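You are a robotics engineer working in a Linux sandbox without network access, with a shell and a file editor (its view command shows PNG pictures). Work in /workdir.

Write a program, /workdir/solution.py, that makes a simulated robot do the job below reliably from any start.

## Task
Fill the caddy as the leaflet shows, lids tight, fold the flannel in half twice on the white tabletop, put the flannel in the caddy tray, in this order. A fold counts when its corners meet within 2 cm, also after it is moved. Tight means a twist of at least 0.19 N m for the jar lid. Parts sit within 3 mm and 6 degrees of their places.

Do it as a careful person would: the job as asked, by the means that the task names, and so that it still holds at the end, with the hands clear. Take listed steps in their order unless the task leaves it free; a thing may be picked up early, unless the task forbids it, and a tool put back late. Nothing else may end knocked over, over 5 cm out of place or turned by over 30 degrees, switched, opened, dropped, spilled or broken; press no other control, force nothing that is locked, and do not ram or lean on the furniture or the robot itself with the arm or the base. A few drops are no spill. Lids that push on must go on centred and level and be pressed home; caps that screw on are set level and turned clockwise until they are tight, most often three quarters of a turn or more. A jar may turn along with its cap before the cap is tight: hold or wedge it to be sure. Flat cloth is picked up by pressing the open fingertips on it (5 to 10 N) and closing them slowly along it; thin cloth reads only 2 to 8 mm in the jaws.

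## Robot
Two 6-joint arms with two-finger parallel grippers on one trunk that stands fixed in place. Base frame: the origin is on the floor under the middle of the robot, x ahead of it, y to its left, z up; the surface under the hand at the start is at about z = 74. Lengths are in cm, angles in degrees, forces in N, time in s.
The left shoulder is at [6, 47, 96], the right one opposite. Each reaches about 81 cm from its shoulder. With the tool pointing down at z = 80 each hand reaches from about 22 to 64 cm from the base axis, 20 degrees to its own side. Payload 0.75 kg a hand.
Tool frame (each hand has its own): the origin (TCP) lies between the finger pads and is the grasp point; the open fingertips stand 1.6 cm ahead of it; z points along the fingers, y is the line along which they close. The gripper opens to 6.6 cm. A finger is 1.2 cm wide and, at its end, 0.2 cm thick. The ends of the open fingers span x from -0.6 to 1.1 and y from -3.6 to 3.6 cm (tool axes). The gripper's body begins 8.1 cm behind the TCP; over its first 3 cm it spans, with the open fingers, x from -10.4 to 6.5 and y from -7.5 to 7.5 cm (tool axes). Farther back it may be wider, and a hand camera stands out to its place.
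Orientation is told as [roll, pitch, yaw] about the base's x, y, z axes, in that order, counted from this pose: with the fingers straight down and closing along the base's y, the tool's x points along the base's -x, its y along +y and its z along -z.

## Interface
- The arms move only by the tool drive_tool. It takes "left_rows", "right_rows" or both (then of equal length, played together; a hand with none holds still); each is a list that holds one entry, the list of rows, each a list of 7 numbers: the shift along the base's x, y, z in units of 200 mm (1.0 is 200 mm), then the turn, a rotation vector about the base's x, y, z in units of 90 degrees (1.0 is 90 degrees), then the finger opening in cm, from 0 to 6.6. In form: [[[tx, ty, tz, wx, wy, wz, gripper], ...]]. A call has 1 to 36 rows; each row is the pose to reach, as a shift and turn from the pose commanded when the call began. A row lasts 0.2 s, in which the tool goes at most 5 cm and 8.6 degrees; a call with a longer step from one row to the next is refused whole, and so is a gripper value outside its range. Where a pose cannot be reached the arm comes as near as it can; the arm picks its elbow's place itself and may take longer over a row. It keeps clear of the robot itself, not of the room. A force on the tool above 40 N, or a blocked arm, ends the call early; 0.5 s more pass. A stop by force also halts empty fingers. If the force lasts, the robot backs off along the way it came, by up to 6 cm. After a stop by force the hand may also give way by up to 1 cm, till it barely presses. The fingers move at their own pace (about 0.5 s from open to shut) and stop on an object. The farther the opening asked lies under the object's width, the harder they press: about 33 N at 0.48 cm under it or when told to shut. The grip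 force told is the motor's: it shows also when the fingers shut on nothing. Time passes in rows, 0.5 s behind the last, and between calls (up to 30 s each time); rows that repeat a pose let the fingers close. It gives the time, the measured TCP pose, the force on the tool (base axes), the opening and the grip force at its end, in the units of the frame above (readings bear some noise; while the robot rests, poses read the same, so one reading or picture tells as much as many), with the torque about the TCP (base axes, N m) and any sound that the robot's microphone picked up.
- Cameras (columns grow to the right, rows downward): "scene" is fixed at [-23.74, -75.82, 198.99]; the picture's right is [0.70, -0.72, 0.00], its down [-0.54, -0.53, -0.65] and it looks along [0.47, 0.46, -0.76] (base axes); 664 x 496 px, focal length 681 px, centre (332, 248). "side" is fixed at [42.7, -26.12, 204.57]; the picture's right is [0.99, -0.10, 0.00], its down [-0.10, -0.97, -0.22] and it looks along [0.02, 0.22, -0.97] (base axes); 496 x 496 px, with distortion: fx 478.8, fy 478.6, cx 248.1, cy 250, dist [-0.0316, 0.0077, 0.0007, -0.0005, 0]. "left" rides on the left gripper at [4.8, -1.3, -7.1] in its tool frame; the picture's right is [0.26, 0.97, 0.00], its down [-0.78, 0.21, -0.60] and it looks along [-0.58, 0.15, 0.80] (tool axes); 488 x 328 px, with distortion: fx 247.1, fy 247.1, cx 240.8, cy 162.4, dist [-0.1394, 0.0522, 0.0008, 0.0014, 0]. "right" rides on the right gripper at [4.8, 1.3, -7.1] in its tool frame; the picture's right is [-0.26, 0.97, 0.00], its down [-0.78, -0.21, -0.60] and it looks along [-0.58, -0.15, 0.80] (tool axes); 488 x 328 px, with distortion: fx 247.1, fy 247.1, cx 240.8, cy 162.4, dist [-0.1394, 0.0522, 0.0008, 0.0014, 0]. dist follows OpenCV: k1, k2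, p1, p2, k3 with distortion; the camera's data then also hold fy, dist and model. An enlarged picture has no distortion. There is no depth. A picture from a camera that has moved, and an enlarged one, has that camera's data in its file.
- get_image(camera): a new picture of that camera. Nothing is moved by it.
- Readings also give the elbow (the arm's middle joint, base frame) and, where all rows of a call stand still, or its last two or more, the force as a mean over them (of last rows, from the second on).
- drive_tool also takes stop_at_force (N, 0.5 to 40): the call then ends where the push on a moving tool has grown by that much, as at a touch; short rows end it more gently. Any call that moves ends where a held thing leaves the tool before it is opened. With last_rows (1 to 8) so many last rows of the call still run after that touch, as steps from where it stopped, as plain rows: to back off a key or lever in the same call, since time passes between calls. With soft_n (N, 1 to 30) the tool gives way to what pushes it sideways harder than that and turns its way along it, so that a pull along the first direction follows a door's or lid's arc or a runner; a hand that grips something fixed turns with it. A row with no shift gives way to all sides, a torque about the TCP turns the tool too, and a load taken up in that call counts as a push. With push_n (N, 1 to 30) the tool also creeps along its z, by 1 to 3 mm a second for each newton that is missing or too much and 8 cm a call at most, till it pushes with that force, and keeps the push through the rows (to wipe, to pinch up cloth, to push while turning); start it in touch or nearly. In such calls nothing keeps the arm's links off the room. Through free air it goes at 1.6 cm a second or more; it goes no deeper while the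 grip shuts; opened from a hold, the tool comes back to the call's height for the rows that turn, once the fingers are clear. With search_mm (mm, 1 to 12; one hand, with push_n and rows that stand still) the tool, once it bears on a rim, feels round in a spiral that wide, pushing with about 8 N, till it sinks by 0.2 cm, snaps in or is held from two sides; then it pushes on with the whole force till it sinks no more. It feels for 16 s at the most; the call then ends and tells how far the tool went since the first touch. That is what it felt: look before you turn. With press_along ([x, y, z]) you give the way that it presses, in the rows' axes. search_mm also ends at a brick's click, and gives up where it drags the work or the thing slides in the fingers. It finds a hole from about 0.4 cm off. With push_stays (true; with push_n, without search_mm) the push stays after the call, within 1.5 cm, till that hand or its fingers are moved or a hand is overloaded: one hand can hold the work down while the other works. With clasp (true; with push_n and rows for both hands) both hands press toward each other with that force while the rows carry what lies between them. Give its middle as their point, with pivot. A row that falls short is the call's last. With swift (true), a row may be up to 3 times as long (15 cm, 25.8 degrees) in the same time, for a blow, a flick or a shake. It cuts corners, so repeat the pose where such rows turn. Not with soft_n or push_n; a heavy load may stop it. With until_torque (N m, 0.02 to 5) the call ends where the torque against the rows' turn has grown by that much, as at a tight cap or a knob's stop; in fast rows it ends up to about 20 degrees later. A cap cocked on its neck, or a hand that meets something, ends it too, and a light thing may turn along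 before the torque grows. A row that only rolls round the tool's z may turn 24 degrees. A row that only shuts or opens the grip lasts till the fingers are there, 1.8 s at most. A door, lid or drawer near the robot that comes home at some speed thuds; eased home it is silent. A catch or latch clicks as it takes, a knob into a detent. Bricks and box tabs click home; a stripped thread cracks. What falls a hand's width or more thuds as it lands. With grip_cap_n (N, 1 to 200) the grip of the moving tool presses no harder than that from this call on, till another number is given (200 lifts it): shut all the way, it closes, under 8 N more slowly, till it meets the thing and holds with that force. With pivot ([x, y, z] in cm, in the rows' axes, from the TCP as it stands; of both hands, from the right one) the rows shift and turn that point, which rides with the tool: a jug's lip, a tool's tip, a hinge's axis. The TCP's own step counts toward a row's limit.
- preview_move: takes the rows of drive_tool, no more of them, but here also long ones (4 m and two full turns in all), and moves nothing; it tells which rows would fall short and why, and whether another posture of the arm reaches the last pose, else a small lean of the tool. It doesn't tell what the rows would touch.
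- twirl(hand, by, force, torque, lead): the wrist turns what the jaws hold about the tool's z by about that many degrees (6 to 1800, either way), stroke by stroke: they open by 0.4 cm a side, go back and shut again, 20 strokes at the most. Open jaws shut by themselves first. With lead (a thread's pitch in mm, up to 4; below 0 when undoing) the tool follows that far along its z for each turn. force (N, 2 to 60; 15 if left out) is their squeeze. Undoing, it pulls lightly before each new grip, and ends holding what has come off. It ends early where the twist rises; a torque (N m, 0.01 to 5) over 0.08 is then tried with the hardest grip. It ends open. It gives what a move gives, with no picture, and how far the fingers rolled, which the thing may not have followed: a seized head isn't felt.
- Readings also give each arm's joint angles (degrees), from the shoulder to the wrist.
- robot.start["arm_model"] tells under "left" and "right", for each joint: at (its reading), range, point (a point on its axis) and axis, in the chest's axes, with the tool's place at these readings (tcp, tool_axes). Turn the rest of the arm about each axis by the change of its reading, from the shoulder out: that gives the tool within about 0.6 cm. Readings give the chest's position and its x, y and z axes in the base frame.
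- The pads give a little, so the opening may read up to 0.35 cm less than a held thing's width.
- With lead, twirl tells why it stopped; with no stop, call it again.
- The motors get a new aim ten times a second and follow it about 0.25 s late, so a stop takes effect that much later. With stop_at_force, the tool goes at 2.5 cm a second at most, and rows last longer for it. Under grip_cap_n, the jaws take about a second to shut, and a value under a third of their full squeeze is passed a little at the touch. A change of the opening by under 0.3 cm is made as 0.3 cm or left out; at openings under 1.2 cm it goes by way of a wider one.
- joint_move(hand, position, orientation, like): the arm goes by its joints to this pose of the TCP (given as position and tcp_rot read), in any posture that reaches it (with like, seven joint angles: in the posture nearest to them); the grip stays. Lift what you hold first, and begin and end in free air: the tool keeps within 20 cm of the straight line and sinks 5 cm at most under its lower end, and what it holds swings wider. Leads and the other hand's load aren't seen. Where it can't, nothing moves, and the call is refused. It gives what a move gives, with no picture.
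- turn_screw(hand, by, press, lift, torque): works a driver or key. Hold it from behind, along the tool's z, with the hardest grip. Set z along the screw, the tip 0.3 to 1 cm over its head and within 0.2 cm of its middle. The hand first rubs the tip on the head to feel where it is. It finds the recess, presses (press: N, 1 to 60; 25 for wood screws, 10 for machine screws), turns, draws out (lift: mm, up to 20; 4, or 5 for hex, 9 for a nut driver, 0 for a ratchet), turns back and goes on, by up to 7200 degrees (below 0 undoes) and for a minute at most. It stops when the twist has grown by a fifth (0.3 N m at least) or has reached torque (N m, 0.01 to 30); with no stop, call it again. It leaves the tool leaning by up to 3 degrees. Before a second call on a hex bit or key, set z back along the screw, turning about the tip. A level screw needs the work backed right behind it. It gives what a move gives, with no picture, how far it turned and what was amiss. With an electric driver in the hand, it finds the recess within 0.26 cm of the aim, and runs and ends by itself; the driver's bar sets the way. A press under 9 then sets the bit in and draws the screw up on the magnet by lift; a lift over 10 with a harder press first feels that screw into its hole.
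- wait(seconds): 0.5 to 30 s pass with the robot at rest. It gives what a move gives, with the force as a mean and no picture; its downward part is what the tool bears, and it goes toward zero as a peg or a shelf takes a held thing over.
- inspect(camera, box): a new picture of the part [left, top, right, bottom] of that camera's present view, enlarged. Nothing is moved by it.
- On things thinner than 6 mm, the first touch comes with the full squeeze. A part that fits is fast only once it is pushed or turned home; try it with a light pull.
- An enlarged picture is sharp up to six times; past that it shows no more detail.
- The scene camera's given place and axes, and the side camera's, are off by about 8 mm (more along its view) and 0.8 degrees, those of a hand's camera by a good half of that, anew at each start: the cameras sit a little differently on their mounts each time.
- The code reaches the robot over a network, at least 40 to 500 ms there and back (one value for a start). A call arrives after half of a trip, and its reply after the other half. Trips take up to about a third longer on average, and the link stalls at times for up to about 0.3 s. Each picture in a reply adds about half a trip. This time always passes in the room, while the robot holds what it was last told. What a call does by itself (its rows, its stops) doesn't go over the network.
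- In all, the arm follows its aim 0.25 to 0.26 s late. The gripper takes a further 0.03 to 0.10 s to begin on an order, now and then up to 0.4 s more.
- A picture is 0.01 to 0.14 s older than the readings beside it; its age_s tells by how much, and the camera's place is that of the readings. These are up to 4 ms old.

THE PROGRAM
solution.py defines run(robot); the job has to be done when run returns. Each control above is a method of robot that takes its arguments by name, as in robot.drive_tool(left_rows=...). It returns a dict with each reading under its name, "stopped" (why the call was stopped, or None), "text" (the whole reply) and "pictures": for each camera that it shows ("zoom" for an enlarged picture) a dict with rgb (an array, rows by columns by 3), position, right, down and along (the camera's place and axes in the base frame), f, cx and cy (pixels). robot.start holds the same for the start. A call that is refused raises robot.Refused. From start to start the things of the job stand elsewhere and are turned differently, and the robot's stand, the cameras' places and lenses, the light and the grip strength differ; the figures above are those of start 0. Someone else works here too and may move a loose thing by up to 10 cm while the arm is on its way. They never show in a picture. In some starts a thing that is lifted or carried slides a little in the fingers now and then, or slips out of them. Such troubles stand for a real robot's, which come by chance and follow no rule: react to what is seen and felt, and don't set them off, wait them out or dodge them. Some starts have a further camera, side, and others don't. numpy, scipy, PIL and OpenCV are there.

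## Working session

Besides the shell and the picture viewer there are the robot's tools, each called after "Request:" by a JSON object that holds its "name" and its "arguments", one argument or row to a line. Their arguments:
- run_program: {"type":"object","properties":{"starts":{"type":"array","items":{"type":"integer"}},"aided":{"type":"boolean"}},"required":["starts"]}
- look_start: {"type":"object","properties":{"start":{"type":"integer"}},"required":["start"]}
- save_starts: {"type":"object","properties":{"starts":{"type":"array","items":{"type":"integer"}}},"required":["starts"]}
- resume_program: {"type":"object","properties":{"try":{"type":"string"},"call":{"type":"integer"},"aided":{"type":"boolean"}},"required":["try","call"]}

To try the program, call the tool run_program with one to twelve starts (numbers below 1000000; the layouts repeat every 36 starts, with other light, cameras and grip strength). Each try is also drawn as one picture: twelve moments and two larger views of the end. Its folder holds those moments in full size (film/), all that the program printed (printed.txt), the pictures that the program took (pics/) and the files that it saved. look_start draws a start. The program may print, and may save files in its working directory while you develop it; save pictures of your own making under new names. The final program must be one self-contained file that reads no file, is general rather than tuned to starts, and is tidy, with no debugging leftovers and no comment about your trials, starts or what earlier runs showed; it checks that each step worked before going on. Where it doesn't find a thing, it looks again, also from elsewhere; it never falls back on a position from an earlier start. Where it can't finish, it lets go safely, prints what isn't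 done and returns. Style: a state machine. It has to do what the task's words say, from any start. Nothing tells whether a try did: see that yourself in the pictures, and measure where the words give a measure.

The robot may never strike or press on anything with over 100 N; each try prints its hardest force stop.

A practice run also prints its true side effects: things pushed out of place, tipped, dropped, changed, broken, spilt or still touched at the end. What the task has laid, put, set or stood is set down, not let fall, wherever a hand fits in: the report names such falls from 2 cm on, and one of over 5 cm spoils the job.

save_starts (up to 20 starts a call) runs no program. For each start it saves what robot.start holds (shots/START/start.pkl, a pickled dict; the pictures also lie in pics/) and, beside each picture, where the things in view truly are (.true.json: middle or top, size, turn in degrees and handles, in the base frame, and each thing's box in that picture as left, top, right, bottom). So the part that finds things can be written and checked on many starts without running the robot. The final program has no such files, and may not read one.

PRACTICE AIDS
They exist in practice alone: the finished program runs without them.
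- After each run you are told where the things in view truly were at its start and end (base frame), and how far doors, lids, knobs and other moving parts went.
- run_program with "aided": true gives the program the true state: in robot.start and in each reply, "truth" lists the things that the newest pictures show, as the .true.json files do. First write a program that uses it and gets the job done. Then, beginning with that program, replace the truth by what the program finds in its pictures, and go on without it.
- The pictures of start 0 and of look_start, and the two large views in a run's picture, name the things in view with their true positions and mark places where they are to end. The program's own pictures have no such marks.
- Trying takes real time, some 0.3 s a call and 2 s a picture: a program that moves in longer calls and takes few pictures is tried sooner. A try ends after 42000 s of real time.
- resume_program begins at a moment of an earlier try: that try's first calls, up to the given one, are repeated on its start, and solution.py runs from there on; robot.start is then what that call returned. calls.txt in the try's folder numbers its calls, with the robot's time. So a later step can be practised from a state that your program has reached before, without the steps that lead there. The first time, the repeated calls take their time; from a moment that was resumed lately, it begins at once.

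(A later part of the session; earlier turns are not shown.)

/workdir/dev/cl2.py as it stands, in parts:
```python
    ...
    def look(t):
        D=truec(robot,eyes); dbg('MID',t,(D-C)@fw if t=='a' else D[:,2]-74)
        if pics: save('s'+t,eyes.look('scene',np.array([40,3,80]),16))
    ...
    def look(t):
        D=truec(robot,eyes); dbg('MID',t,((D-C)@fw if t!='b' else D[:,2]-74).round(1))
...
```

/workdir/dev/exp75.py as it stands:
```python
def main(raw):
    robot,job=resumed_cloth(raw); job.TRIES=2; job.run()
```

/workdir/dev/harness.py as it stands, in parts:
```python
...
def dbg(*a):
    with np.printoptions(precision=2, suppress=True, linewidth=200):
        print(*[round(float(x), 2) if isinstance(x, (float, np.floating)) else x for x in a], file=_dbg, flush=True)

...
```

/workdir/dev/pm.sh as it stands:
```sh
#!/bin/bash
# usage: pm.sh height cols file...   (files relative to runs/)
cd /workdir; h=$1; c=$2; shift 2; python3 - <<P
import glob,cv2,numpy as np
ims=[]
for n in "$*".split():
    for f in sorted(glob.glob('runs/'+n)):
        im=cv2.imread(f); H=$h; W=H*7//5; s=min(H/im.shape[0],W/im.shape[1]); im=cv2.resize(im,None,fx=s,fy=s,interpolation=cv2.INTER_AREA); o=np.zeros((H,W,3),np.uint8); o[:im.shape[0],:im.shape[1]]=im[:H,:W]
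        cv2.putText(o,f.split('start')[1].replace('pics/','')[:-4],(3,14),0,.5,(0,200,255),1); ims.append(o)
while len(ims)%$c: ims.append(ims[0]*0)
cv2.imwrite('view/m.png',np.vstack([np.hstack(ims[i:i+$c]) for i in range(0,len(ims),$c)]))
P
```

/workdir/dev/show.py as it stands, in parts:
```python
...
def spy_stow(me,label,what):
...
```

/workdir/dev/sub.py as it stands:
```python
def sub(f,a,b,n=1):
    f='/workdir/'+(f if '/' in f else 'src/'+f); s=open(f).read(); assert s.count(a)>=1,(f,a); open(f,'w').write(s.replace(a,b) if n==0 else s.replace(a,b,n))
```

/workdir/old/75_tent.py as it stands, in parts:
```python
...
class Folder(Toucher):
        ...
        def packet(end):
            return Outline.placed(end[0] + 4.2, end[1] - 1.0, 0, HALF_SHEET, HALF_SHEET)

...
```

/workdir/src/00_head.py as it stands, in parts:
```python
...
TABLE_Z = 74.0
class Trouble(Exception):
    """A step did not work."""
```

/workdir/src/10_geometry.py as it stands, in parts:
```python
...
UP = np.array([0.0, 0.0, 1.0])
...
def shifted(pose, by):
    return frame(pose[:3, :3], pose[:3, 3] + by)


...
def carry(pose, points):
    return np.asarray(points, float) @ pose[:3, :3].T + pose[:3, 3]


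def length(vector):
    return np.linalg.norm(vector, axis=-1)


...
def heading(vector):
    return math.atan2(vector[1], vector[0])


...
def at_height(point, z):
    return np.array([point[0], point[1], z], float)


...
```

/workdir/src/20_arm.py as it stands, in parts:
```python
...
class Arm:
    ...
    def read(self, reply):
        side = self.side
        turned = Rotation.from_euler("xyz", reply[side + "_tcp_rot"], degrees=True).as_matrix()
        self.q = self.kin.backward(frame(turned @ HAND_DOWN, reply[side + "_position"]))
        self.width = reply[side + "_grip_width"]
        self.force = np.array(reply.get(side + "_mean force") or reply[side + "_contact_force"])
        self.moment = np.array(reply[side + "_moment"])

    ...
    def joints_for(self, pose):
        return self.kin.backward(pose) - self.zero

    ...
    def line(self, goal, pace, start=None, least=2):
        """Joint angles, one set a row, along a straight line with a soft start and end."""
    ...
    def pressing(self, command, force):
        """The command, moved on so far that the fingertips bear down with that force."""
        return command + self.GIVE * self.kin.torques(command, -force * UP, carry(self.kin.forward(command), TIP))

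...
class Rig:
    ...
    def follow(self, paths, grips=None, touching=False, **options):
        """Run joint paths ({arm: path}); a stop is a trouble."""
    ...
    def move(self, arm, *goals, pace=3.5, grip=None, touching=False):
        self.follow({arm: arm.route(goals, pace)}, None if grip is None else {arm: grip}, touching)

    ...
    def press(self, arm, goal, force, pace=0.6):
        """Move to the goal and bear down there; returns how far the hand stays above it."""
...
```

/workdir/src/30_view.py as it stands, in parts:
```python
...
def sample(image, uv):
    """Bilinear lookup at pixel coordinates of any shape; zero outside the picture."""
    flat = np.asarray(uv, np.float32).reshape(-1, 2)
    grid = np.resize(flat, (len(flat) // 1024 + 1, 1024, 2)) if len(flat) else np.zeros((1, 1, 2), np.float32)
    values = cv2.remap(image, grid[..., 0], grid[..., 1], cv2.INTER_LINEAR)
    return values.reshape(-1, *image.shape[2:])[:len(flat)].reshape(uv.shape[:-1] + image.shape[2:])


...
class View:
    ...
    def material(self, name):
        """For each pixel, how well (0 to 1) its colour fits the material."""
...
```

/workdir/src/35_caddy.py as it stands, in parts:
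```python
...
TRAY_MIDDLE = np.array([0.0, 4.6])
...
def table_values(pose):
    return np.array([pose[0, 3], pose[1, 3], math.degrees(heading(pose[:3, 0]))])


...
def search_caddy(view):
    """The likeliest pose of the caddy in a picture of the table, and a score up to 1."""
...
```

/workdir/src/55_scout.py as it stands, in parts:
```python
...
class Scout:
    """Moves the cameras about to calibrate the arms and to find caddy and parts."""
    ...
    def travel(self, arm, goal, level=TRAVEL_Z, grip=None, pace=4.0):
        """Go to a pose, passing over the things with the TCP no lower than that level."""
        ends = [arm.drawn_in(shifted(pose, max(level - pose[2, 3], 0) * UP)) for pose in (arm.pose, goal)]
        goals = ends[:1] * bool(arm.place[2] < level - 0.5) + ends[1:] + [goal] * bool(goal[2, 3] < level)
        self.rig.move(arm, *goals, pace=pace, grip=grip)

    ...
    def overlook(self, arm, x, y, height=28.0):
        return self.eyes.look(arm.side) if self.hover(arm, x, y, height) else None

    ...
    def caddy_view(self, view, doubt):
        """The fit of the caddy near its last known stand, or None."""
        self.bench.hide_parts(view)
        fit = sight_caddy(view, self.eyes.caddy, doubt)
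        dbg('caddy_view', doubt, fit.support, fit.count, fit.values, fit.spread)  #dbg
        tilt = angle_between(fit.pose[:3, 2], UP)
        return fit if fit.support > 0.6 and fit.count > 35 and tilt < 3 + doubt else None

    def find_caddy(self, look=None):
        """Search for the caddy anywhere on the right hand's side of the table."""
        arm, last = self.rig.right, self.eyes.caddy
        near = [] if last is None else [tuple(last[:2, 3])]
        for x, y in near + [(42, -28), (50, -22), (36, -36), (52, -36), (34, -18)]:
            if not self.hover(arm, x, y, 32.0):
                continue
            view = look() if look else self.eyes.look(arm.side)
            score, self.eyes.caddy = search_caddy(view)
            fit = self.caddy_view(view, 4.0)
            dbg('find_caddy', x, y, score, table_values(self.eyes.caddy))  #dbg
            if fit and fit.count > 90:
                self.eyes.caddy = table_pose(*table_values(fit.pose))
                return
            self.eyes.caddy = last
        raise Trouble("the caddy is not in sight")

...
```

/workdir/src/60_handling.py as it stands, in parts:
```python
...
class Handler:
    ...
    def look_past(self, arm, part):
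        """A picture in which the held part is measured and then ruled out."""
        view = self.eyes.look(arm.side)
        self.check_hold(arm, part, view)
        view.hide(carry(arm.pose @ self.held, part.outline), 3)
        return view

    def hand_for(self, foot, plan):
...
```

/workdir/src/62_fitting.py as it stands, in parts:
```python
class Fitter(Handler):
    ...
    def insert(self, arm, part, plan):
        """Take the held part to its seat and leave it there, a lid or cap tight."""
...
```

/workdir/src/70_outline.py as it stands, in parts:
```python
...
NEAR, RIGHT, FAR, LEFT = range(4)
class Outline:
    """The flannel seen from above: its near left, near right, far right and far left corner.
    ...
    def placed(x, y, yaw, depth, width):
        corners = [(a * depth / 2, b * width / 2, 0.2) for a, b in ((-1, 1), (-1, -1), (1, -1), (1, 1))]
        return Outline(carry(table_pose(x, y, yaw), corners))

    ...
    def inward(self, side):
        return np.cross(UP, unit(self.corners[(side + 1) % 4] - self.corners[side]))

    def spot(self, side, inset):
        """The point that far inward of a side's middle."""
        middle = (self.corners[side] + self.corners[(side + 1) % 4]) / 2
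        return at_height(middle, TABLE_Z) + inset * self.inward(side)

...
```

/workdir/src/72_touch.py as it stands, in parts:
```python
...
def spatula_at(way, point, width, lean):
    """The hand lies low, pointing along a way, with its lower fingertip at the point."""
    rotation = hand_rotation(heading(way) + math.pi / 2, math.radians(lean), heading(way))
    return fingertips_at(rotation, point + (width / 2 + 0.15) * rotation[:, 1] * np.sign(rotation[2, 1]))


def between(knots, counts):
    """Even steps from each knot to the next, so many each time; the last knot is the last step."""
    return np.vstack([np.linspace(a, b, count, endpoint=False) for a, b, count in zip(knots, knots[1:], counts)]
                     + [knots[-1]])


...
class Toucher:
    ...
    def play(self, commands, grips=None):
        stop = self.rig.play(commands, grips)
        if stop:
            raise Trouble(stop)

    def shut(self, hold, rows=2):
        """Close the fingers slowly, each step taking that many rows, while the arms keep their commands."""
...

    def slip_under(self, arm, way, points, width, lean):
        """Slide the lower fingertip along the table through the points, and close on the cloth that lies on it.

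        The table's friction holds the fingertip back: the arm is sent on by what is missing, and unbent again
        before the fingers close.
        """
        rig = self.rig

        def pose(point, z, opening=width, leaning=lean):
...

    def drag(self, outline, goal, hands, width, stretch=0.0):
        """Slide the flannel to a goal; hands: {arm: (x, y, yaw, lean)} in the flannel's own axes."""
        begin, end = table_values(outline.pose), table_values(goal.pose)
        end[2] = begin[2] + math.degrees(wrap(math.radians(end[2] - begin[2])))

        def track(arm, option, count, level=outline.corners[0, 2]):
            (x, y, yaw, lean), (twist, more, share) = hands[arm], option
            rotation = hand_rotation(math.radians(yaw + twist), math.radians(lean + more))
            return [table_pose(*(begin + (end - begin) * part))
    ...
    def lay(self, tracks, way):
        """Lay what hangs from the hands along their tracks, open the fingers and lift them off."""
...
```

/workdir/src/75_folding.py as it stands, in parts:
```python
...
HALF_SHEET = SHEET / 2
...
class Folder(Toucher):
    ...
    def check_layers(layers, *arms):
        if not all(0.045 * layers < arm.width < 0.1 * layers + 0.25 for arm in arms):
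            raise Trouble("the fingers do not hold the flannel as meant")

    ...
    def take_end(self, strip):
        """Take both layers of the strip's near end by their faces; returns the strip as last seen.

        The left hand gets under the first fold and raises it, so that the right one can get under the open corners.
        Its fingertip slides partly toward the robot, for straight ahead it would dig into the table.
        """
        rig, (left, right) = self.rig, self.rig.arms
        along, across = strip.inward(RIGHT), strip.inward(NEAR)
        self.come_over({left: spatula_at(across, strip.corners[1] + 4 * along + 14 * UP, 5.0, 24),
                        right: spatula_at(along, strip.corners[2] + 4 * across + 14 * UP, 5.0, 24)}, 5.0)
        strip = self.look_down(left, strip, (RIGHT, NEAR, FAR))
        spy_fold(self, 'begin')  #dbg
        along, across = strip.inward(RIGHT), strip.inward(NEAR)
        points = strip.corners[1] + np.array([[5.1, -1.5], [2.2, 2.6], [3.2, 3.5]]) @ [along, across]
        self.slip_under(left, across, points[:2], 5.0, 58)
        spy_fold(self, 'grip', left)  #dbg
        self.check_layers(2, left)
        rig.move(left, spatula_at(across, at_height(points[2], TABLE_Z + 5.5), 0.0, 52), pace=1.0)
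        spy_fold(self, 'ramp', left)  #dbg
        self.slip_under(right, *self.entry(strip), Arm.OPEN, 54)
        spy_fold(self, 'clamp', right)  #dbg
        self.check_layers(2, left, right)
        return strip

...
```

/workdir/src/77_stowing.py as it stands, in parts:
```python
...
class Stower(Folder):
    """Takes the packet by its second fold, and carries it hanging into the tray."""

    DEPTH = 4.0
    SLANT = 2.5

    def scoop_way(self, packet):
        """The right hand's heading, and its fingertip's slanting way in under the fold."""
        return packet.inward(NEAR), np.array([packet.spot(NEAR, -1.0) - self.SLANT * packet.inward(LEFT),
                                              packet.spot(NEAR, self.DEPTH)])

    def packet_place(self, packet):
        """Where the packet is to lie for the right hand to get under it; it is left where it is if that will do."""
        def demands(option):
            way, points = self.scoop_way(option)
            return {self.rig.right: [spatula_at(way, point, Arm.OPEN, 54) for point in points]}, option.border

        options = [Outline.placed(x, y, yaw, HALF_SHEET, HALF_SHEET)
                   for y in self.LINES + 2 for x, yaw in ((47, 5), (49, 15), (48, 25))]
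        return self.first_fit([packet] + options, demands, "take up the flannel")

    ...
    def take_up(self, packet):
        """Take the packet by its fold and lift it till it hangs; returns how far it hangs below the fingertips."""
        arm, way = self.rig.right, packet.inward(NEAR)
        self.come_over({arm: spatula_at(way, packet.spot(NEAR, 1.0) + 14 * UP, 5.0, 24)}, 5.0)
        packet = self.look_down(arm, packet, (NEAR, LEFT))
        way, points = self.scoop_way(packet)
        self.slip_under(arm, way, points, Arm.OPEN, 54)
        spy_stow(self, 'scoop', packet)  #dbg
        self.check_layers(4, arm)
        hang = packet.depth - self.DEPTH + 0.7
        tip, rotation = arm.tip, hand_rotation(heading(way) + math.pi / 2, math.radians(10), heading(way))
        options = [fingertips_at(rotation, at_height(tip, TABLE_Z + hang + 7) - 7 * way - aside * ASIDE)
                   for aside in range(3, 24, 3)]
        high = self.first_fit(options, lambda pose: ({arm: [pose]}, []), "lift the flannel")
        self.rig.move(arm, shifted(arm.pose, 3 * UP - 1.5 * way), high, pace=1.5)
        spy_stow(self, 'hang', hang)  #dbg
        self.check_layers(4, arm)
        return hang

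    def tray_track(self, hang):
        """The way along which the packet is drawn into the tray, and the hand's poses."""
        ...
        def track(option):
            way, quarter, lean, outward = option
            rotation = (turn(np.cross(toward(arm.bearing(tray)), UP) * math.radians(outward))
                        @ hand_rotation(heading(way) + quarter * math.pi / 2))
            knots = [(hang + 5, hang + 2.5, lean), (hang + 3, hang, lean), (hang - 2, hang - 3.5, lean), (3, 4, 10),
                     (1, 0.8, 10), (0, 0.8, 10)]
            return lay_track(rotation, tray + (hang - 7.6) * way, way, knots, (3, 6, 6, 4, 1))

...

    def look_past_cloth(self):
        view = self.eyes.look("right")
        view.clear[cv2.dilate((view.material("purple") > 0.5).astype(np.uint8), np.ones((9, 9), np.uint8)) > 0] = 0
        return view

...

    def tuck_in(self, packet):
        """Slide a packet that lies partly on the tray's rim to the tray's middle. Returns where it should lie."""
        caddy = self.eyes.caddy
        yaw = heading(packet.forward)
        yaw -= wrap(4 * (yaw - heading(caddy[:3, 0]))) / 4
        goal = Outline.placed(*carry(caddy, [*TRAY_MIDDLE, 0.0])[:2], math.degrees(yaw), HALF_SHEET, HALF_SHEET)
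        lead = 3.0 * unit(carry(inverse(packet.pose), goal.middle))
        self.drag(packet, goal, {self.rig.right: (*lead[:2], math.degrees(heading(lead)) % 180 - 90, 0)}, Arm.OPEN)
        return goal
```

```bash
cd /workdir && grep -n "caddy_view" runs/114_start7/debug.txt | head -4 | cut -c1-200; ls runs/114_start7/pics | head -30 | tr '\n' ' '; grep -n "caddy_view" runs/107_start7/debug.txt | head -4 | cut -c1-200;  ls runs/107_start7/pics | tr '\n' ' '; cat src/40_eyes.py
```

```text
7:caddy_view 4.0 0.78 28 [-0.08  0.18 -0.04  0.22  0.34  0.13] [0.24 0.4  0.51 3.28 2.98 1.5 ]
8:caddy_view 4.0 0.04 5 [ 0.77 -0.22  0.39 -0.63 -0.45  1.02] [0.46 1.2  1.5  3.58 3.69 3.26]
10:caddy_view 4.0 0.92 60 [-0.19 -0.02 -0.11  0.25  0.13 -3.18] [0.11 0.17 0.18 3.12 1.53 0.66]
12:caddy_view 4.0 0.04 6 [-0.93  0.17 -0.45  0.58  0.13 -1.12] [0.29 1.23 1.26 3.32 3.27 1.84]
571_left.json 571_left.png 572_scene.json 572_scene.png 574_left.json 574_left.png 577_right.json 577_right.png 583_right.json 583_right.png 585_right.json 585_right.png 587_zoom.json 587_zoom.png 589_right.json 589_right.png 591_right.json 591_right.png 593_right.json 593_right.png 595_right.json 595_right.png 598_right.json 598_right.png 600_right.json 600_right.png 602_right.json 602_right.png 603_left.json 603_left.png 6:caddy_view 4.0 0.93 42 [-0.42 -0.03 -0.27  0.27 -0.19  0.01] [0.5  0.69 1.12 2.88 2.72 1.31]
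571_left.json 571_left.png 572_scene.json 572_scene.png 574_left.json 574_left.png 577_right.json 577_right.png 583_right.json 583_right.png 585_zoom.json 585_zoom.png 587_right.json 587_right.png 594_zoom.json 594_zoom.png 596_right.json 596_right.png 608_right.json 608_right.png # ---------------------------------------------------------------- cameras and calibration

# Sections of a finger from its tip backward: z, lowest and highest x, thickness along y (tool axes).
FINGER = np.array([(1.6, -0.6, 0.62, 0.25), (-3.2, -1.0, 1.65, 2.4), (-4.3, -1.5, 2.2, 3.4), (-6.4, -1.5, 2.2, 4.2)])


def finger_points(width):
    """Corners of the fingers' convex pieces, in the tool frame."""
    return [np.array([(x, side * (width / 2 + y), z) for z, low, high, thick in FINGER[k:k + 2]
                      for x in (low, high) for y in (0, thick)])
            for side in (-1, 1) for k in range(len(FINGER) - 1)]


Sighting = namedtuple("Sighting", "camera q relative weight")


class Eyes:
    """Takes pictures, and keeps arms, cameras and caddy in one common frame."""

    ARM_SPREAD = np.array([1.2, 0.5, 0.5, 2.5, 2.5, 2.5, 0.35, 0.35, 0.4, 0.35, 0.35, 0.35])

    def __init__(self, rig):
        self.rig = rig
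        pictures = rig.robot.start["pictures"]
        self.arms = {arm.side: arm for arm in rig.arms}
        self.lenses = {name: View(picture, given_pose(picture), np.ones(3)) for name, picture in pictures.items()}
        self.white = {name: white_of(picture["rgb"]) for name, picture in pictures.items()}
        self.fixed = {name: given_pose(pictures[name]) for name in pictures if name not in self.arms}
        self.errors = np.zeros(24)
        self.sightings = []
        self.caddy = None

    def camera_pose(self, camera):
        arm = self.arms.get(camera)
        return arm.pose @ arm.mount if arm else self.fixed[camera]

    def look(self, camera, at=None, radius=0.0):
        """A new picture; given a point and a radius, enlarged to show that ball."""
        box = None if at is None else self.box(camera, at, radius)
        if box:
            picture = self.rig.robot.inspect(camera=camera, box=box)["pictures"]["zoom"]
        else:
            picture = self.rig.robot.get_image(camera=camera)["pictures"][camera]
        arm = self.arms.get(camera)
        if arm:
            arm.q = arm.kin.backward(given_pose(picture) @ inverse(arm.given_mount))
        view = View(picture, self.camera_pose(camera), self.white[camera])
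        if arm:
            for finger in finger_points(arm.width):
                view.hide(carry(arm.pose, finger))
        return view

    def box(self, camera, at, radius):
        lens = self.lenses[camera]
        local = carry(inverse(self.camera_pose(camera)), at)
        half = max(lens.focal[0] * radius / max(local[2], 1.0), lens.size[1] / 12)
        if half > 0.45 * lens.size[1]:
            return None
        middle = np.clip(lens.image_of(local), half, lens.size - half)
        return [int(v) for v in (*(middle - half), *(middle + half))]

    def note(self, arm, view, fit):
        """Keep what a hand's picture of the caddy tells about the arm."""
        noise = np.linalg.inv(fit.information + 1e-2 * np.eye(6)) + np.diag([0.02] * 3 + [0.04] * 3) ** 2
        self.sightings.append(Sighting(arm.side, arm.q.copy(), inverse(view.pose) @ fit.pose,
                                       np.linalg.cholesky(np.linalg.inv(noise)).T))

    def residuals(self, values):
        result = []
        for seen in self.sightings:
            arm = self.arms[seen.camera]
            errors = values[:12] if arm is self.rig.left else values[12:24]
            camera = arm.kin.forward(seen.q + np.radians(errors[:6])) @ arm.given_mount @ nudge(errors[6:])
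            off = inverse(camera @ seen.relative) @ table_pose(*values[24:])
            result.append(seen.weight @ np.append(off[:3, 3], np.degrees(cv2.Rodrigues(off[:3, :3])[0])))
        return np.array(result)

    def adjust(self):
        """Fit joint zeros, camera mounts and the caddy's stand to all sightings; returns the worst misfit."""
        first = np.concatenate([self.errors, table_values(self.caddy)])
        middle = np.where(np.arange(len(first)) < 24, 0.0, first)
        spread = np.concatenate([self.ARM_SPREAD, self.ARM_SPREAD, [3.0, 3.0, 6.0]])

        def cost(values):
            off = self.residuals(values)
            off = off / (1 + (length(off)[:, None] / 4) ** 2) ** 0.25
            return np.append(off, (values - middle) / spread)

        values = least_squares(cost, first, x_scale=spread, max_nfev=12).x
        self.errors, self.caddy = values[:24], table_pose(*values[24:])
        for arm, errors in zip(self.rig.arms, self.errors.reshape(2, 12)):
            arm.zero, arm.mount = np.radians(errors[:6]), arm.given_mount @ nudge(errors[6:])
        return length(self.residuals(values)).max()


def aim_camera(arm, rotation, target, distance, ahead=0.25):
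    """The hand's pose at which its camera sees the target ahead of the fingertips."""
    sight = rotation @ arm.mount[:3, :3] @ unit(np.array([0.0, -ahead, 1.0]))
    return frame(rotation, target - distance * sight - rotation @ arm.mount[:3, 3])


def calibration_poses(arm, caddy, count):
    """Poses that show the caddy to the hand's camera and differ as much as can be."""
    target, poses = carry(caddy, [0.0, -3.0, 2.0]), []
    outward = arm.bearing(target)
    near = arm.side == "right"
    for yaw in np.radians(np.arange(-100, 101, 20)) + outward:
        for lean in np.radians([0, 15, 30] if near else [0, 15, 30, 45]):
            for way in np.radians([-120, -60, 0, 60, 120] if lean else [0]) + outward:
                for distance in (22, 28, 36) if near else (30, 40, 50, 60):
                    pose = aim_camera(arm, hand_rotation(yaw, lean, way), target, distance)
                    x, y, z = pose[:3, 3] - TABLE_Z * UP
                    q = arm.joints_for(pose)
                    if (arm.reaches(pose, 40) and 15 < z < 32 and 20 < x < 44 + 0.3 * z and abs(q[3]) < 0.8
                            and abs(q[5]) < 2.2 and pose[2, 0] > -0.2):
                        poses.append((q * [0.5, 1, 1, 2, 2, 1], pose))
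    joints = np.array([q for q, _ in poses])
    chosen = [int(length(joints - joints.mean(0)).argmin())]
    while len(chosen) < count:
        chosen.append(int(length(joints[:, None] - joints[chosen]).min(1).argmax()))
    return [poses[k][1] for k in chosen[:1] + sorted(chosen[1:], key=lambda k: joints[k, 5])]
```

```bash
cd /workdir && dev/pm.sh 270 4 114_start7/pics/{583,589,591,593,595,598}_right.png 107_start7/pics/587_right.png 114_start7/hang.jpg; grep -n "caddy_view\|find_caddy" runs/114_start7/debug.txt | cut -c1-90; cat src/35_caddy.py
```

```text
7:caddy_view 4.0 0.78 28 [-0.08  0.18 -0.04  0.22  0.34  0.13] [0.24 0.4  0.51 3.28 2.98 1
8:caddy_view 4.0 0.04 5 [ 0.77 -0.22  0.39 -0.63 -0.45  1.02] [0.46 1.2  1.5  3.58 3.69 3.
9:find_caddy 45.99 -28.56 0.01 [ 48.6 -48.   44. ]
10:caddy_view 4.0 0.92 60 [-0.19 -0.02 -0.11  0.25  0.13 -3.18] [0.11 0.17 0.18 3.12 1.53 
11:find_caddy 42 -28 0.02 [ 46.2 -28.8  -4. ]
12:caddy_view 4.0 0.04 6 [-0.93  0.17 -0.45  0.58  0.13 -1.12] [0.29 1.23 1.26 3.32 3.27 1
13:find_caddy 50 -22 0.05 [ 58.8 -48.   36. ]
14:caddy_view 4.0 0.91 48 [-0.28 -0.21 -0.35  0.8  -0.12  0.42] [0.27 0.52 0.99 3.04 2.04 
15:find_caddy 36 -36 0.01 [ 46.8 -20.4 172. ]
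16:caddy_view 4.0 0.8 56 [-0.4   0.08 -0.02  0.98  0.22  0.44] [0.26 0.22 0.53 2.47 1.83 0
17:find_caddy 52 -36 0.02 [ 46.8 -19.8 172. ]
18:caddy_view 4.0 0.05 6 [-0.95 -0.13 -0.17 -0.26 -0.22  0.16] [0.68 1.15 1.42 2.9  3.74 4
19:find_caddy 34 -18 0.06 [ 42.6 -47.4  28. ]
# ---------------------------------------------------------------- the caddy

# In the caddy's own frame: origin under its middle, y from the holes toward the tray.
CADDY_HALF = np.array([10.2, 14.8])
CADDY_TOP = 2.96
HOLLOW_TOP = 2.9
CADDY_FLOOR = 0.95
HOLE_FLOOR = 0.8
TRAY_MIDDLE = np.array([0.0, 4.6])
TRAY_HALF = 9.36
HOLES = {"jar": (-6.4, -10.0, 2.62), "bottle": (0.8, -12.0, 1.63),
         "loupe": (7.4, -12.0, 1.52), "brush": (4.0, -7.0, 0.84)}


def circle(count):
    angles = np.linspace(0, 2 * math.pi, count, endpoint=False)
    return np.stack([np.cos(angles), np.sin(angles)], 1)


def rectangle(half, count):
    """Points along a rectangle's sides, with their outward normals."""
    normals = np.repeat(circle(4).round(), count, axis=0)
    slide = np.tile(np.linspace(-0.93, 0.93, count), 4)[:, None]
    return (normals + slide * normals[:, ::-1]) * half, normals


def with_height(flat, z):
    return np.concatenate([flat, np.broadcast_to(np.asarray(z, float)[..., None], flat.shape[:-1] + (1,))], -1)


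def caddy_edges(view, pose):
    """The edges between wood and tabletop or felt that this camera can see.

    A wall that is seen at a grazing angle mirrors the felt and looks pale, so
    its foot is used only where the camera faces it well.
    """
    eye = carry(inverse(pose), view.eye)
    dense = 2 if eye[2] < 26 else 1
    rim, normals = rectangle(CADDY_HALF, 28 * dense)
    turned_away = ((eye[:2] - rim) * normals).sum(1) < 0
    pieces = [(with_height(rim, CADDY_TOP)[turned_away], normals[turned_away], np.full(turned_away.sum(), "light"))]
    rim, normals = rectangle(TRAY_HALF, 28 * dense)
    hollows = [(TRAY_MIDDLE, rim, -normals, "light", lambda d: np.abs(d).max(1) < TRAY_HALF - 0.15)]
    for x, y, radius in HOLES.values():
        ring = circle(round((14 * radius + 10) * dense))
        hollows.append((np.array([x, y]), ring * radius, -ring, "felt", lambda d, r=radius: length(d) < r - 0.15))
    for middle, rim, normals, floor, inside in hollows:
        top, foot = (with_height(middle + rim, z) for z in (HOLLOW_TOP, CADDY_FLOOR))
        facing = np.degrees(np.arcsin((unit(eye - foot)[:, :2] * normals).sum(1)))
        for points, other, sharp in ((top, CADDY_FLOOR, facing < 6), (foot, HOLLOW_TOP, facing > 21)):
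            through = eye + (points - eye) * (other - eye[2]) / (points[0, 2] - eye[2])
            seen = sharp & (inside(through[:, :2] - middle) | (np.abs(facing) < 6) & (floor == "light"))
            pieces.append((points[seen], normals[seen], np.full(seen.sum(), floor)))
    points, normals, beside = (np.concatenate(column) for column in zip(*pieces))
    outward = with_height(normals, 0.0)
    return Edges(points, np.cross(UP, outward), outward, np.full(len(points), "walnut"), beside)


def table_pose(x, y, yaw):
    """Pose of a thing that stands on the table; yaw in degrees."""
    return frame(rot_z(math.radians(yaw)), (x, y, TABLE_Z))


def table_values(pose):
    return np.array([pose[0, 3], pose[1, 3], math.degrees(heading(pose[:3, 0]))])


def table_grid(step, low=(12.0, -60.0), high=(80.0, 70.0)):
    """Points on the tabletop's plane; rows go with y and columns with x."""
    xs, ys = (np.arange(a, b, step) for a, b in zip(low, high))
    return with_height(np.stack(np.meshgrid(xs, ys), -1), TABLE_Z)


def search_caddy(view):
    """The likeliest pose of the caddy in a picture of the table, and a score up to 1."""
    step = 0.6
    grid = table_grid(step)
    uv = view.project(grid + 2.5 * UP)
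    wood, light = (sample(view.material(name) * view.clear, uv) for name in ("walnut", "light"))
    cells = np.arange(-35, 36) * step
    around = np.stack(np.meshgrid(cells, cells), -1)
    found = []
    for yaw in range(0, 360, 4):
        local = around @ rot_z(math.radians(yaw))[:2, :2]
        outside = (np.abs(local) - CADDY_HALF).max(-1)
        off_tray = np.abs(local - TRAY_MIDDLE).max(-1) - TRAY_HALF
        solid = (outside < 0) & (off_tray > -0.2)
        for x, y, radius in HOLES.values():
            solid &= length(local - (x, y)) > radius
        on_deck = local[..., 1] < TRAY_MIDDLE[1] - TRAY_HALF
        score = 1.0
        for colour, zone in ((wood, solid & on_deck), (wood, solid & ~on_deck), (light, off_tray < -1.2),
                             (light, (outside > 1.0) & (outside < 3.0))):
            score = score * cv2.filter2D(colour, -1, (zone / zone.sum()).astype(np.float32),
                                         borderType=cv2.BORDER_CONSTANT).clip(0.02, 1)
        row, column = np.unravel_index(score.argmax(), score.shape)
        found.append((float(score[row, column]), table_pose(*grid[row, column, :2], yaw)))
    return max(found, key=lambda entry: entry[0])


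def sight_caddy(view, pose, doubt):
    """The caddy's full pose as this picture shows it, given a guess off by up to doubt degrees."""
    reaches = (3, 2)
    if doubt > 0.5:
        shift = best_shift(view, pose, caddy_edges(view, pose), view.focal[0] * math.radians(doubt))
        aimed = np.degrees(shift / view.focal)
        pose = view.pose @ nudge([0, 0, 0, -aimed[1], aimed[0], 0]) @ inverse(view.pose) @ pose
        reaches = (14, 10, 7, 4, 3, 2, 2)
    return fit_model([view], caddy_edges, lambda v: pose @ nudge(v), [2, 2, 2, 4, 4, 6], reaches)
```

View /workdir/view/m.png

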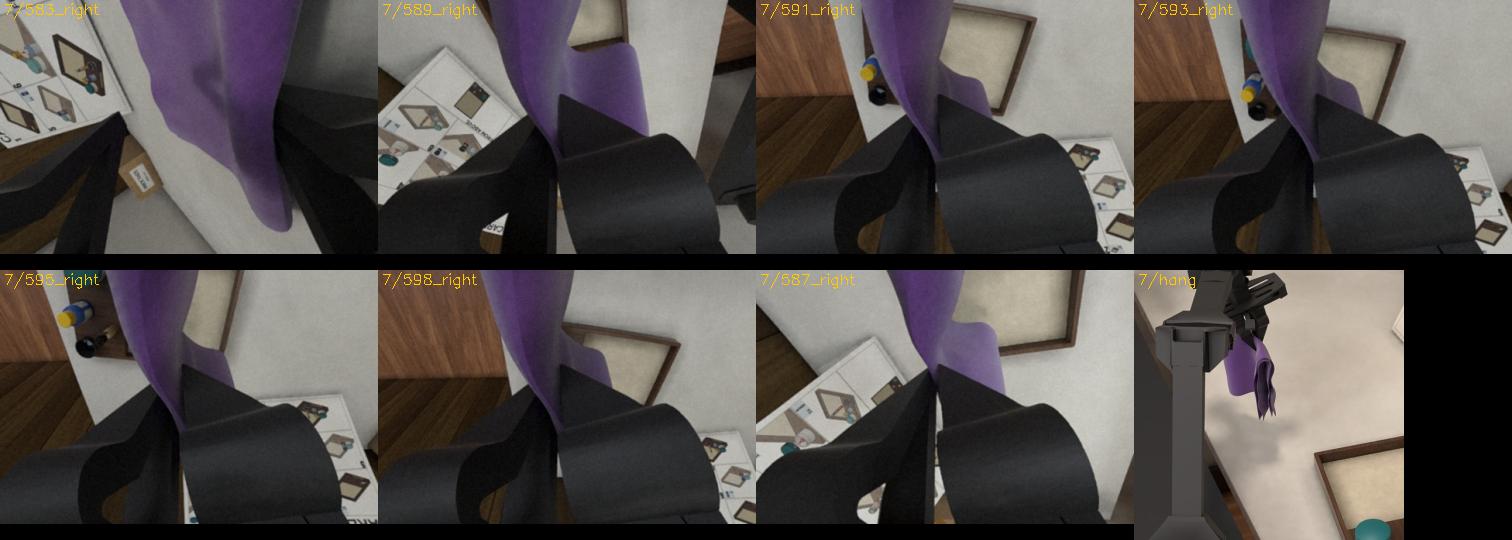

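```bash
cd /workdir && python3 - <<'E'
import sys; sys.path.insert(0,'dev')
from sub import sub
s=open('src/72_touch.py').read()
a=s.index('    def slip_under'); b=s.index('    def drag(')
s=s[:a]+'''    def slip_under(self, arm, way, points, width, lean, force=0.0):
        """Slide the lower fingertip along the table through the points, and close on the cloth that lies on it."""
        rig = self.rig

        def pose(point, z, opening=width, leaning=lean):
            return spatula_at(way, at_height(point, z), opening, leaning)

        rig.move(arm, pose(points[0], TABLE_Z + 8, leaning=lean - 6), pose(points[0], TABLE_Z + 1.2), grip=width)
        rig.follow({arm: arm.line(pose(points[0], TABLE_Z + 0.6), 1.0, least=3)})
        rig.press(arm, pose(points[0], TABLE_Z - 0.15), 4.0, 0.3)
        level = arm.lowest
        steps = between(points, np.ceil(length(np.diff(points, axis=0)) / 0.42).astype(int))
        commands = arm.commands([arm.joints_for(pose(step, level)) for step in steps])
        commands = [arm.pressing(command, force) for command in commands[:-2]] + commands[-2:] + commands[-1:]
        stop = rig.play({arm: commands}, stop_at_force=30)
        dbg('SLID', arm.side, arm.force, pose(points[-1], level)[:3, 3] - arm.place)  #dbg
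        if stop or length(pose(points[-1], level)[:3, 3] - arm.place) > 1.5:
            raise Trouble("the fingertip does not slide on the table")
        parts = np.linspace(1, 0, 9)[1:]
        commands = arm.commands([arm.joints_for(pose(points[-1], level + 0.45 - 0.3 * part, part * width,
                                                     49 + (lean - 49) * part)) for part in parts])
        if rig.play({arm: commands + commands[-1:] * 2}, {arm: parts * width}):
            self.shut({arm: commands[-1]})
        dbg('SCOOP', arm.side, level - TABLE_Z, arm.width)  #dbg

'''+s[b:]
open('src/72_touch.py','w').write(s)
sub('75_folding.py','points[:2], 5.0, 58)','points[:2], 5.0, 58, 1.5)')
s=open('src/77_stowing.py').read()
a=s.index('    DEPTH = 4.0'); b=s.index('    def packet_place')
s=s[:a]+'''    DEPTH = 4.5

    def scoop_way(self, packet):
        return packet.inward(NEAR), np.array([packet.spot(NEAR, depth) for depth in (-1.0, self.DEPTH)])

'''+s[b:]
s=s.replace('self.DEPTH + 0.7','self.DEPTH + 0.1').replace('(hang - 7.6)','(hang - 8.6)')
a=s.index('    def look_past_cloth'); b=s.index('    def tuck_in')
s=s[:a]+'''    def caddy_stands(self):
        """Whether the caddy is where it was, as far as the camera sees it past the hanging packet."""
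        x, y, _ = carry(self.eyes.caddy, [*TRAY_MIDDLE, 0.0])
        for aside in (0, -6, 6):
            view = self.scout.overlook(self.rig.right, x - 3, y + aside, 26.0)
            if view:
                view.clear[cv2.dilate((view.material("purple") > 0.5).astype(np.uint8), np.ones((9, 9))) > 0] = 0
                fit = self.scout.caddy_view(view, 2.0)
                if fit and length(carry(fit.pose, [*TRAY_MIDDLE, 0.0])[:2] - (x, y)) < 1.2:
                    return True
        return False

    def stow(self, packet):
        """Carry the packet into the tray. Returns where it should lie."""
        arm = self.rig.right
        self.scout.find_caddy()
        way, track = self.tray_track(packet.depth - self.DEPTH + 0.1)
        back = self.take_up(packet)
        if not self.caddy_stands():
            self.lay_down(*back)
            raise Trouble("the caddy is not where it was")
        self.lay_down(way, track)
        spy_stow(self, 'tray', way)  #dbg
        x, y, _ = carry(self.eyes.caddy, [*TRAY_MIDDLE, 0.0])
        return Outline.placed(x, y, math.degrees(heading(-way)), HALF_SHEET, HALF_SHEET)

    def lay_down(self, way, track):
        arm, level = self.rig.right, Scout.TRAVEL_Z + HALF_SHEET - self.DEPTH
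        self.scout.travel(arm, shifted(track[0], 3 * UP), level, pace=2.5)
        self.check_layers(4, arm)
        self.lay({arm: track}, way)

'''+s[b:]
open('src/77_stowing.py','w').write(s)
E
sed -n 1,60p src/77_stowing.py
```

```text
# ---------------------------------------------------------------- putting the flannel into the tray

class Stower(Folder):
    """Takes the packet by its second fold, and carries it hanging into the tray."""

    DEPTH = 4.5

    def scoop_way(self, packet):
        return packet.inward(NEAR), np.array([packet.spot(NEAR, depth) for depth in (-1.0, self.DEPTH)])

    def packet_place(self, packet):
        """Where the packet is to lie for the right hand to get under it; it is left where it is if that will do."""
        def demands(option):
            way, points = self.scoop_way(option)
            return {self.rig.right: [spatula_at(way, point, Arm.OPEN, 54) for point in points]}, option.border

        options = [Outline.placed(x, y, yaw, HALF_SHEET, HALF_SHEET)
                   for y in self.LINES + 2 for x, yaw in ((47, 5), (49, 15), (48, 25))]
        return self.first_fit([packet] + options, demands, "take up the flannel")

    def slide_packet(self, packet, goal):
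        self.drag(packet, goal, {self.rig.left: (-1, 0, -45, 12)}, Arm.OPEN)

    def take_up(self, packet):
        """Take the packet by its fold and lift it till it hangs; returns how far it hangs below the fingertips."""
        arm, way = self.rig.right, packet.inward(NEAR)
        self.come_over({arm: spatula_at(way, packet.spot(NEAR, 1.0) + 14 * UP, 5.0, 24)}, 5.0)
        packet = self.look_down(arm, packet, (NEAR, LEFT))
        way, points = self.scoop_way(packet)
        self.slip_under(arm, way, points, Arm.OPEN, 54)
        spy_stow(self, 'scoop', packet)  #dbg
        self.check_layers(4, arm)
        hang = packet.depth - self.DEPTH + 0.1
        tip, rotation = arm.tip, hand_rotation(heading(way) + math.pi / 2, math.radians(10), heading(way))
        options = [fingertips_at(rotation, at_height(tip, TABLE_Z + hang + 7) - 7 * way - aside * ASIDE)
                   for aside in range(3, 24, 3)]
        high = self.first_fit(options, lambda pose: ({arm: [pose]}, []), "lift the flannel")
        self.rig.move(arm, shifted(arm.pose, 3 * UP - 1.5 * way), high, pace=1.5)
        spy_stow(self, 'hang', hang)  #dbg
        self.check_layers(4, arm)
        return hang

    def tray_track(self, hang):
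        """The way along which the packet is drawn into the tray, and the hand's poses."""
        arm, caddy = self.rig.right, self.eyes.caddy
        tray = carry(caddy, [*TRAY_MIDDLE, CADDY_FLOOR + 0.2])

        def track(option):
            way, quarter, lean, outward = option
            rotation = (turn(np.cross(toward(arm.bearing(tray)), UP) * math.radians(outward))
                        @ hand_rotation(heading(way) + quarter * math.pi / 2))
            knots = [(hang + 5, hang + 2.5, lean), (hang + 3, hang, lean), (hang - 2, hang - 3.5, lean), (3, 4, 10),
                     (1, 0.8, 10), (0, 0.8, 10)]
            return lay_track(rotation, tray + (hang - 8.6) * way, way, knots, (3, 6, 6, 4, 1))

        def effort(option):
            roll = abs(arm.joints_for(track(option)[-1])[5] - arm.q[5])
            return option[2] / 10 + option[3] / 6 + roll / 3 + 2 * abs(option[0] @ caddy[:3, 1]) + 2.5 * option[1]

        options = itertools.product((caddy[:3, 0], -caddy[:3, 0], -caddy[:3, 1]), (1, -1), (10, 22), (0, 8, 16, 24))
```

```bash
cd /workdir && python3 - <<'E'
import sys; sys.path.insert(0,'dev')
from sub import sub
s=open('src/77_stowing.py').read()
a=s.index('    def caddy_stands'); b=s.index('    def tuck_in')
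s=s[:a]+'''    def stow(self, packet):
        """Carry the packet into the tray, wherever the caddy now stands. Returns where it should lie."""
        arm = self.rig.right
        hang = self.take_up(packet)
        self.scout.find_caddy(past_cloth=True)
        way, track = self.tray_track(hang)
        self.scout.travel(arm, shifted(track[0], 3 * UP), Scout.TRAVEL_Z + hang, pace=2.5)
        self.check_layers(4, arm)
        self.lay({arm: track}, way)
        spy_stow(self, 'tray', way)  #dbg
        x, y, _ = carry(self.eyes.caddy, [*TRAY_MIDDLE, 0.0])
        return Outline.placed(x, y, math.degrees(heading(-way)), HALF_SHEET, HALF_SHEET)

'''+s[b:]
open('src/77_stowing.py','w').write(s)
sub('55_scout.py','def find_caddy(self, look=None):','def find_caddy(self, past_cloth=False):')
sub('55_scout.py','''            view = look() if look else self.eyes.look(arm.side)
            score, self.eyes.caddy = search_caddy(view)
''','''            view = self.eyes.look(arm.side)
            if past_cloth:
                view.clear[cv2.dilate((view.material("purple") > 0.5).astype(np.uint8), np.ones((9, 9))) > 0] = 0
            score, self.eyes.caddy = search_caddy(view, last)
''')
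sub('55_scout.py','if fit and fit.count > 90:','if fit and fit.count > (45 if past_cloth else 90):')
sub('35_caddy.py','''def search_caddy(view):
    """The likeliest pose of the caddy in a picture of the table, and a score up to 1."""''','''def search_caddy(view, last=None):
    """The likeliest pose of the caddy in a picture of the table, and a score up to 1; near its last pose, if any."""''')
sub('35_caddy.py','''    wood, light = (sample(view.material(name) * view.clear, uv) for name in ("walnut", "light"))
''','''    wood, light = (sample(view.material(name) * view.clear, uv) for name in ("walnut", "light"))
    clear = sample(view.clear, uv)
    yaws, near = np.arange(0, 360, 4), 1.0
    if last is not None:
        yaws, near = table_values(last)[2] + np.arange(-44, 45, 4), length(grid - last[:3, 3]) < 14
''')
sub('35_caddy.py','for yaw in range(0, 360, 4):','for yaw in yaws:')
sub('35_caddy.py','        score = 1.0\n','        score = near\n')
sub('35_caddy.py','''            score = score * cv2.filter2D(colour, -1, (zone / zone.sum()).astype(np.float32),
                                         borderType=cv2.BORDER_CONSTANT).clip(0.02, 1)''','''            right, seen = (cv2.filter2D(layer, -1, (zone / zone.sum()).astype(np.float32),
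                                        borderType=cv2.BORDER_CONSTANT) for layer in (colour, clear))
            score = score * ((right + 0.04) / (seen + 0.1)).clip(0.02, 1)''')
E
dev/mk2.sh dev/rs.py dev/exp75.py; cat dev/tl1.py | head -20; grep -n "find_caddy" src/*.py
```

```text
ok
import sys,glob,pickle; sys.path.insert(0,'/workdir/dev')
from mock import *
import cv2
S=module()
def load(f,scale=1.0):
    d,pose=pickle.load(open(f,'rb')); v=S.View.__new__(S.View); v.__dict__.update(d); v.image=v.image.astype(np.float32)*scale; v.clear=v.clear.astype(np.float32); v.maps={}
    logs=np.log(cv2.GaussianBlur(v.image,(0,0),.7)+.03); v.features=(logs[...,0]-logs[...,1],logs[...,2]-logs[...,1],v.image[...,1]); return v,pose
if __name__=='__main__':
  for kind in('pick','hold','done'):
    for f in sorted(glob.glob(f'/workdir/runs/*/*_{kind}_loupe.pk'))[-14:]:
        v,pose=load(f); ring=lambda r,z:S.carry(pose,S.with_height(S.circle(40)*r,z)); o=[]
        for r,z in((1.95,4.4),(2.25,4.3),(1.6,4.4)):
            uv=v.project(ring(r,z)); k=S.sample(v.clear,uv)>.9; g=[S.sample(x,uv)[k] for x in v.features]; o.append(np.percentile(g[2],[10,50,90]).round(2) if k.any() else 0)
            if r==1.95: o.append([round(float(np.median(g[0])),2),round(float(np.median(g[1])),2)])
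        print(f.split('runs/')[1][:-9],*o)
src/55_scout.py:84:    def find_caddy(self, past_cloth=False):
src/55_scout.py:96:            dbg('find_caddy', x, y, score, table_values(self.eyes.caddy))  #dbg
src/55_scout.py:106:        self.find_caddy()
src/62_fitting.py:17:            self.scout.find_caddy(lambda: self.look_past(arm, part))
src/77_stowing.py:71:        self.scout.find_caddy(past_cloth=True)
```

Request:
{"name": "resume_program", "arguments": {
  "try": "102_start7",
  "call": 517,
  "aided": true
}}

```text
start 7: the program ran to its end; ended at 885 s after 24 calls; force stops 0; side effects: none; picture: runs/118_start7/film.png
truly, at the start (base frame, cm): caddy middle [45.3, -28.9, 75.5], turned -8.0 degrees; soaking jar middle [57.2, 28.4, 76.8], turned -20.0 degrees; ring sieve middle [40.3, 46.4, 76.3], turned 124.0 degrees; silver wash bottle middle [48.5, 54.2, 78.5], turned 147.0 degrees; eye loupe middle [35.8, 21.9, 76.2], turned -58.0 degrees; ring brush middle [29.2, 34.6, 78.5], turned -107.0 degrees; jar lid middle [43.2, 29.1, 74.7], turned 175.0 degrees; bottle cap middle [31.4, 28.0, 75.0], turned 62.0 degrees; flannel middle [49.9, 5.5, 74.2], its own corners [[34.3, 19.0, 74.1], [35.9, -9.5, 74.3], [65.5, -8.1, 74.1], [64.0, 20.5, 74.1]], 96% lying open; white tabletop top [56.2, 7.5, 74.0], turned -90.0 degrees; caddy tray top [45.9, -24.3, 74.8], turned -8.0 degrees
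truly, at the end (base frame, cm): caddy middle [45.3, -28.9, 75.5], turned -8.0 degrees; soaking jar middle [37.6, -37.9, 77.6], turned 144.0 degrees; silver wash bottle middle [44.5, -40.9, 79.3], turned 117.0 degrees; eye loupe middle [51.1, -41.7, 77.0], turned -55.0 degrees; ring brush middle [48.3, -36.4, 79.4], turned 28.0 degrees; jar lid middle [37.6, -37.9, 80.0], turned -125.0 degrees; bottle cap middle [44.5, -40.9, 83.4], turned 55.0 degrees; flannel middle [47.7, -24.4, 75.2], its own corners [[53.1, -32.2, 74.9], [53.5, -32.2, 75.7], [53.8, -31.8, 75.2], [53.7, -32.3, 75.0]], 26% lying open; white tabletop top [56.2, 7.5, 74.0], turned -90.0 degrees; caddy tray top [45.9, -24.3, 74.8], turned -8.0 degrees
done
```

Request:
{"name": "resume_program", "arguments": {
  "try": "102_start8",
  "call": 462,
  "aided": true
}}

```text
start 8: the program ran to its end; ended at 844 s after 51 calls; force stops 0; side effects: none; picture: runs/119_start8/film.png
truly, at the start (base frame, cm): caddy middle [41.1, -26.3, 75.5], turned -78.0 degrees; soaking jar middle [27.4, 19.5, 76.8], turned 53.0 degrees; ring sieve middle [46.1, 43.5, 76.3], turned 17.0 degrees; silver wash bottle middle [34.7, 32.5, 78.5], turned -56.0 degrees; eye loupe middle [42.1, 53.4, 76.2], turned 174.0 degrees; ring brush middle [36.4, 43.3, 78.5], turned -117.0 degrees; jar lid middle [45.3, 26.1, 74.7], turned 38.0 degrees; bottle cap middle [29.3, 11.3, 75.0], turned 155.0 degrees; flannel middle [48.2, 4.5, 74.2], its own corners [[31.9, 17.2, 74.1], [34.9, -11.2, 74.3], [64.5, -8.3, 74.1], [61.6, 20.2, 74.1]], 96% lying open; white tabletop top [56.2, 7.5, 74.0], turned -90.0 degrees; caddy tray top [45.6, -25.4, 74.8], turned -78.0 degrees
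truly, at the end (base frame, cm): caddy middle [41.1, -26.3, 75.5], turned -78.0 degrees; soaking jar middle [30.0, -22.0, 77.6], turned -114.0 degrees; silver wash bottle middle [29.5, -29.5, 79.3], turned -109.0 degrees; eye loupe middle [30.9, -35.9, 77.0], turned 56.0 degrees; ring brush middle [35.0, -31.6, 79.3], turned -140.0 degrees; jar lid middle [30.0, -22.0, 80.0], turned 165.0 degrees; bottle cap middle [29.5, -29.4, 83.5], turned 136.0 degrees; flannel middle [45.2, -26.0, 75.2], its own corners [[39.3, -33.8, 74.9], [39.2, -33.5, 75.7], [40.1, -34.3, 75.2], [39.5, -34.3, 75.0]], 26% lying open; white tabletop top [56.2, 7.5, 74.0], turned -90.0 degrees; caddy tray top [45.6, -25.4, 74.8], turned -78.0 degrees
stow: the fingers do not hold the flannel as meant
done
```

Request:
{"name": "resume_program", "arguments": {
  "try": "102_start6",
  "call": 448,
  "aided": true
}}

```text
start 6: the program ran to its end; ended at 992 s after 62 calls; force stops 0; side effects: none; picture: runs/120_start6/film.png
truly, at the start (base frame, cm): caddy middle [42.5, -29.1, 75.5], turned -158.0 degrees; soaking jar middle [27.5, -2.1, 76.8], turned 59.0 degrees; ring sieve middle [37.2, 32.2, 76.3], turned 65.0 degrees; silver wash bottle middle [30.6, 27.2, 78.5], turned -51.0 degrees; eye loupe middle [57.7, 35.3, 76.2], turned 28.0 degrees; ring brush middle [27.8, 36.9, 78.5], turned -74.0 degrees; jar lid middle [34.7, 47.0, 74.7], turned -92.0 degrees; bottle cap middle [46.4, 26.8, 75.0], turned 111.0 degrees; flannel middle [49.7, 6.1, 74.2], its own corners [[33.7, 19.2, 74.1], [36.1, -9.3, 74.3], [65.7, -7.1, 74.1], [63.4, 21.5, 74.1]], 97% lying open; white tabletop top [56.2, 7.5, 74.0], turned -90.0 degrees; caddy tray top [44.2, -33.4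, 74.8], turned -158.0 degrees
truly, at the end (base frame, cm): caddy middle [42.5, -29.1, 75.5], turned -158.0 degrees; soaking jar middle [44.7, -17.4, 77.6], turned -107.0 degrees; silver wash bottle middle [37.3, -18.2, 79.3], turned -103.0 degrees; eye loupe middle [31.2, -20.7, 77.0], turned -77.0 degrees; ring brush middle [36.2, -24.1, 79.3], turned 173.0 degrees; jar lid middle [44.7, -17.4, 80.0], turned -17.0 degrees; bottle cap middle [37.3, -18.2, 83.4], turned -132.0 degrees; flannel middle [43.5, -34.3, 75.3], its own corners [[34.9, -30.3, 74.9], [34.7, -29.8, 75.6], [34.7, -30.5, 75.2], [34.4, -30.6, 75.0]], 26% lying open; white tabletop top [56.2, 7.5, 74.0], turned -90.0 degrees; caddy tray top [44.2, -33.4, 74.8], turned -158.0 degrees
done
```

Request:
{"name": "resume_program", "arguments": {
  "try": "102_start10",
  "call": 513,
  "aided": true
}}

```text
start 10: the program ran to its end; ended at 1114 s after 121 calls; force stops 0; side effects: none; picture: runs/121_start10/film.png
truly, at the start (base frame, cm): caddy middle [38.7, -30.5, 75.5], turned -14.0 degrees; soaking jar middle [33.0, 36.6, 76.8], turned 60.0 degrees; ring sieve middle [40.9, 34.5, 76.3], turned 175.0 degrees; silver wash bottle middle [54.9, 27.6, 78.5], turned 88.0 degrees; eye loupe middle [36.2, 23.9, 76.2], turned 107.0 degrees; ring brush middle [39.6, 40.6, 78.5], turned -98.0 degrees; jar lid middle [48.7, 43.5, 74.7], turned 162.0 degrees; bottle cap middle [29.2, 25.9, 75.0], turned 165.0 degrees; flannel middle [48.2, 4.5, 74.2], its own corners [[31.9, 17.2, 74.1], [34.9, -11.2, 74.3], [64.5, -8.3, 74.1], [61.6, 20.2, 74.1]], 96% lying open; white tabletop top [56.2, 7.5, 74.0], turned -90.0 degrees; caddy tray top [39.8, -26.1, 74.8],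 turned -14.0 degrees
truly, at the end (base frame, cm): caddy middle [38.7, -30.5, 75.5], turned -14.0 degrees; soaking jar middle [30.0, -38.7, 77.6], turned 131.0 degrees; silver wash bottle middle [36.6, -42.3, 79.3], turned 15.0 degrees; eye loupe middle [43.1, -43.9, 77.0], turned 106.0 degrees; ring brush middle [40.9, -38.2, 79.3], turned 4.0 degrees; jar lid middle [30.0, -38.7, 80.0], turned -175.0 degrees; bottle cap middle [36.6, -42.3, 83.4], turned -97.0 degrees; flannel middle [39.7, -25.9, 76.0], its own corners [[40.3, -33.6, 74.9], [40.0, -33.9, 75.1], [53.8, -30.4, 74.8], [39.1, -31.8, 74.9]], 32% lying open; white tabletop top [56.2, 7.5, 74.0], turned -90.0 degrees; caddy tray top [39.8, -26.0, 74.8], turned -14.0 degrees; leaflet middle [77.3, -9.2, 87.3], turned -90.0 degrees
view_flannel: the flannel's outline is not in sight
view_flannel: the flannel's outline is not in sight
not done:
```

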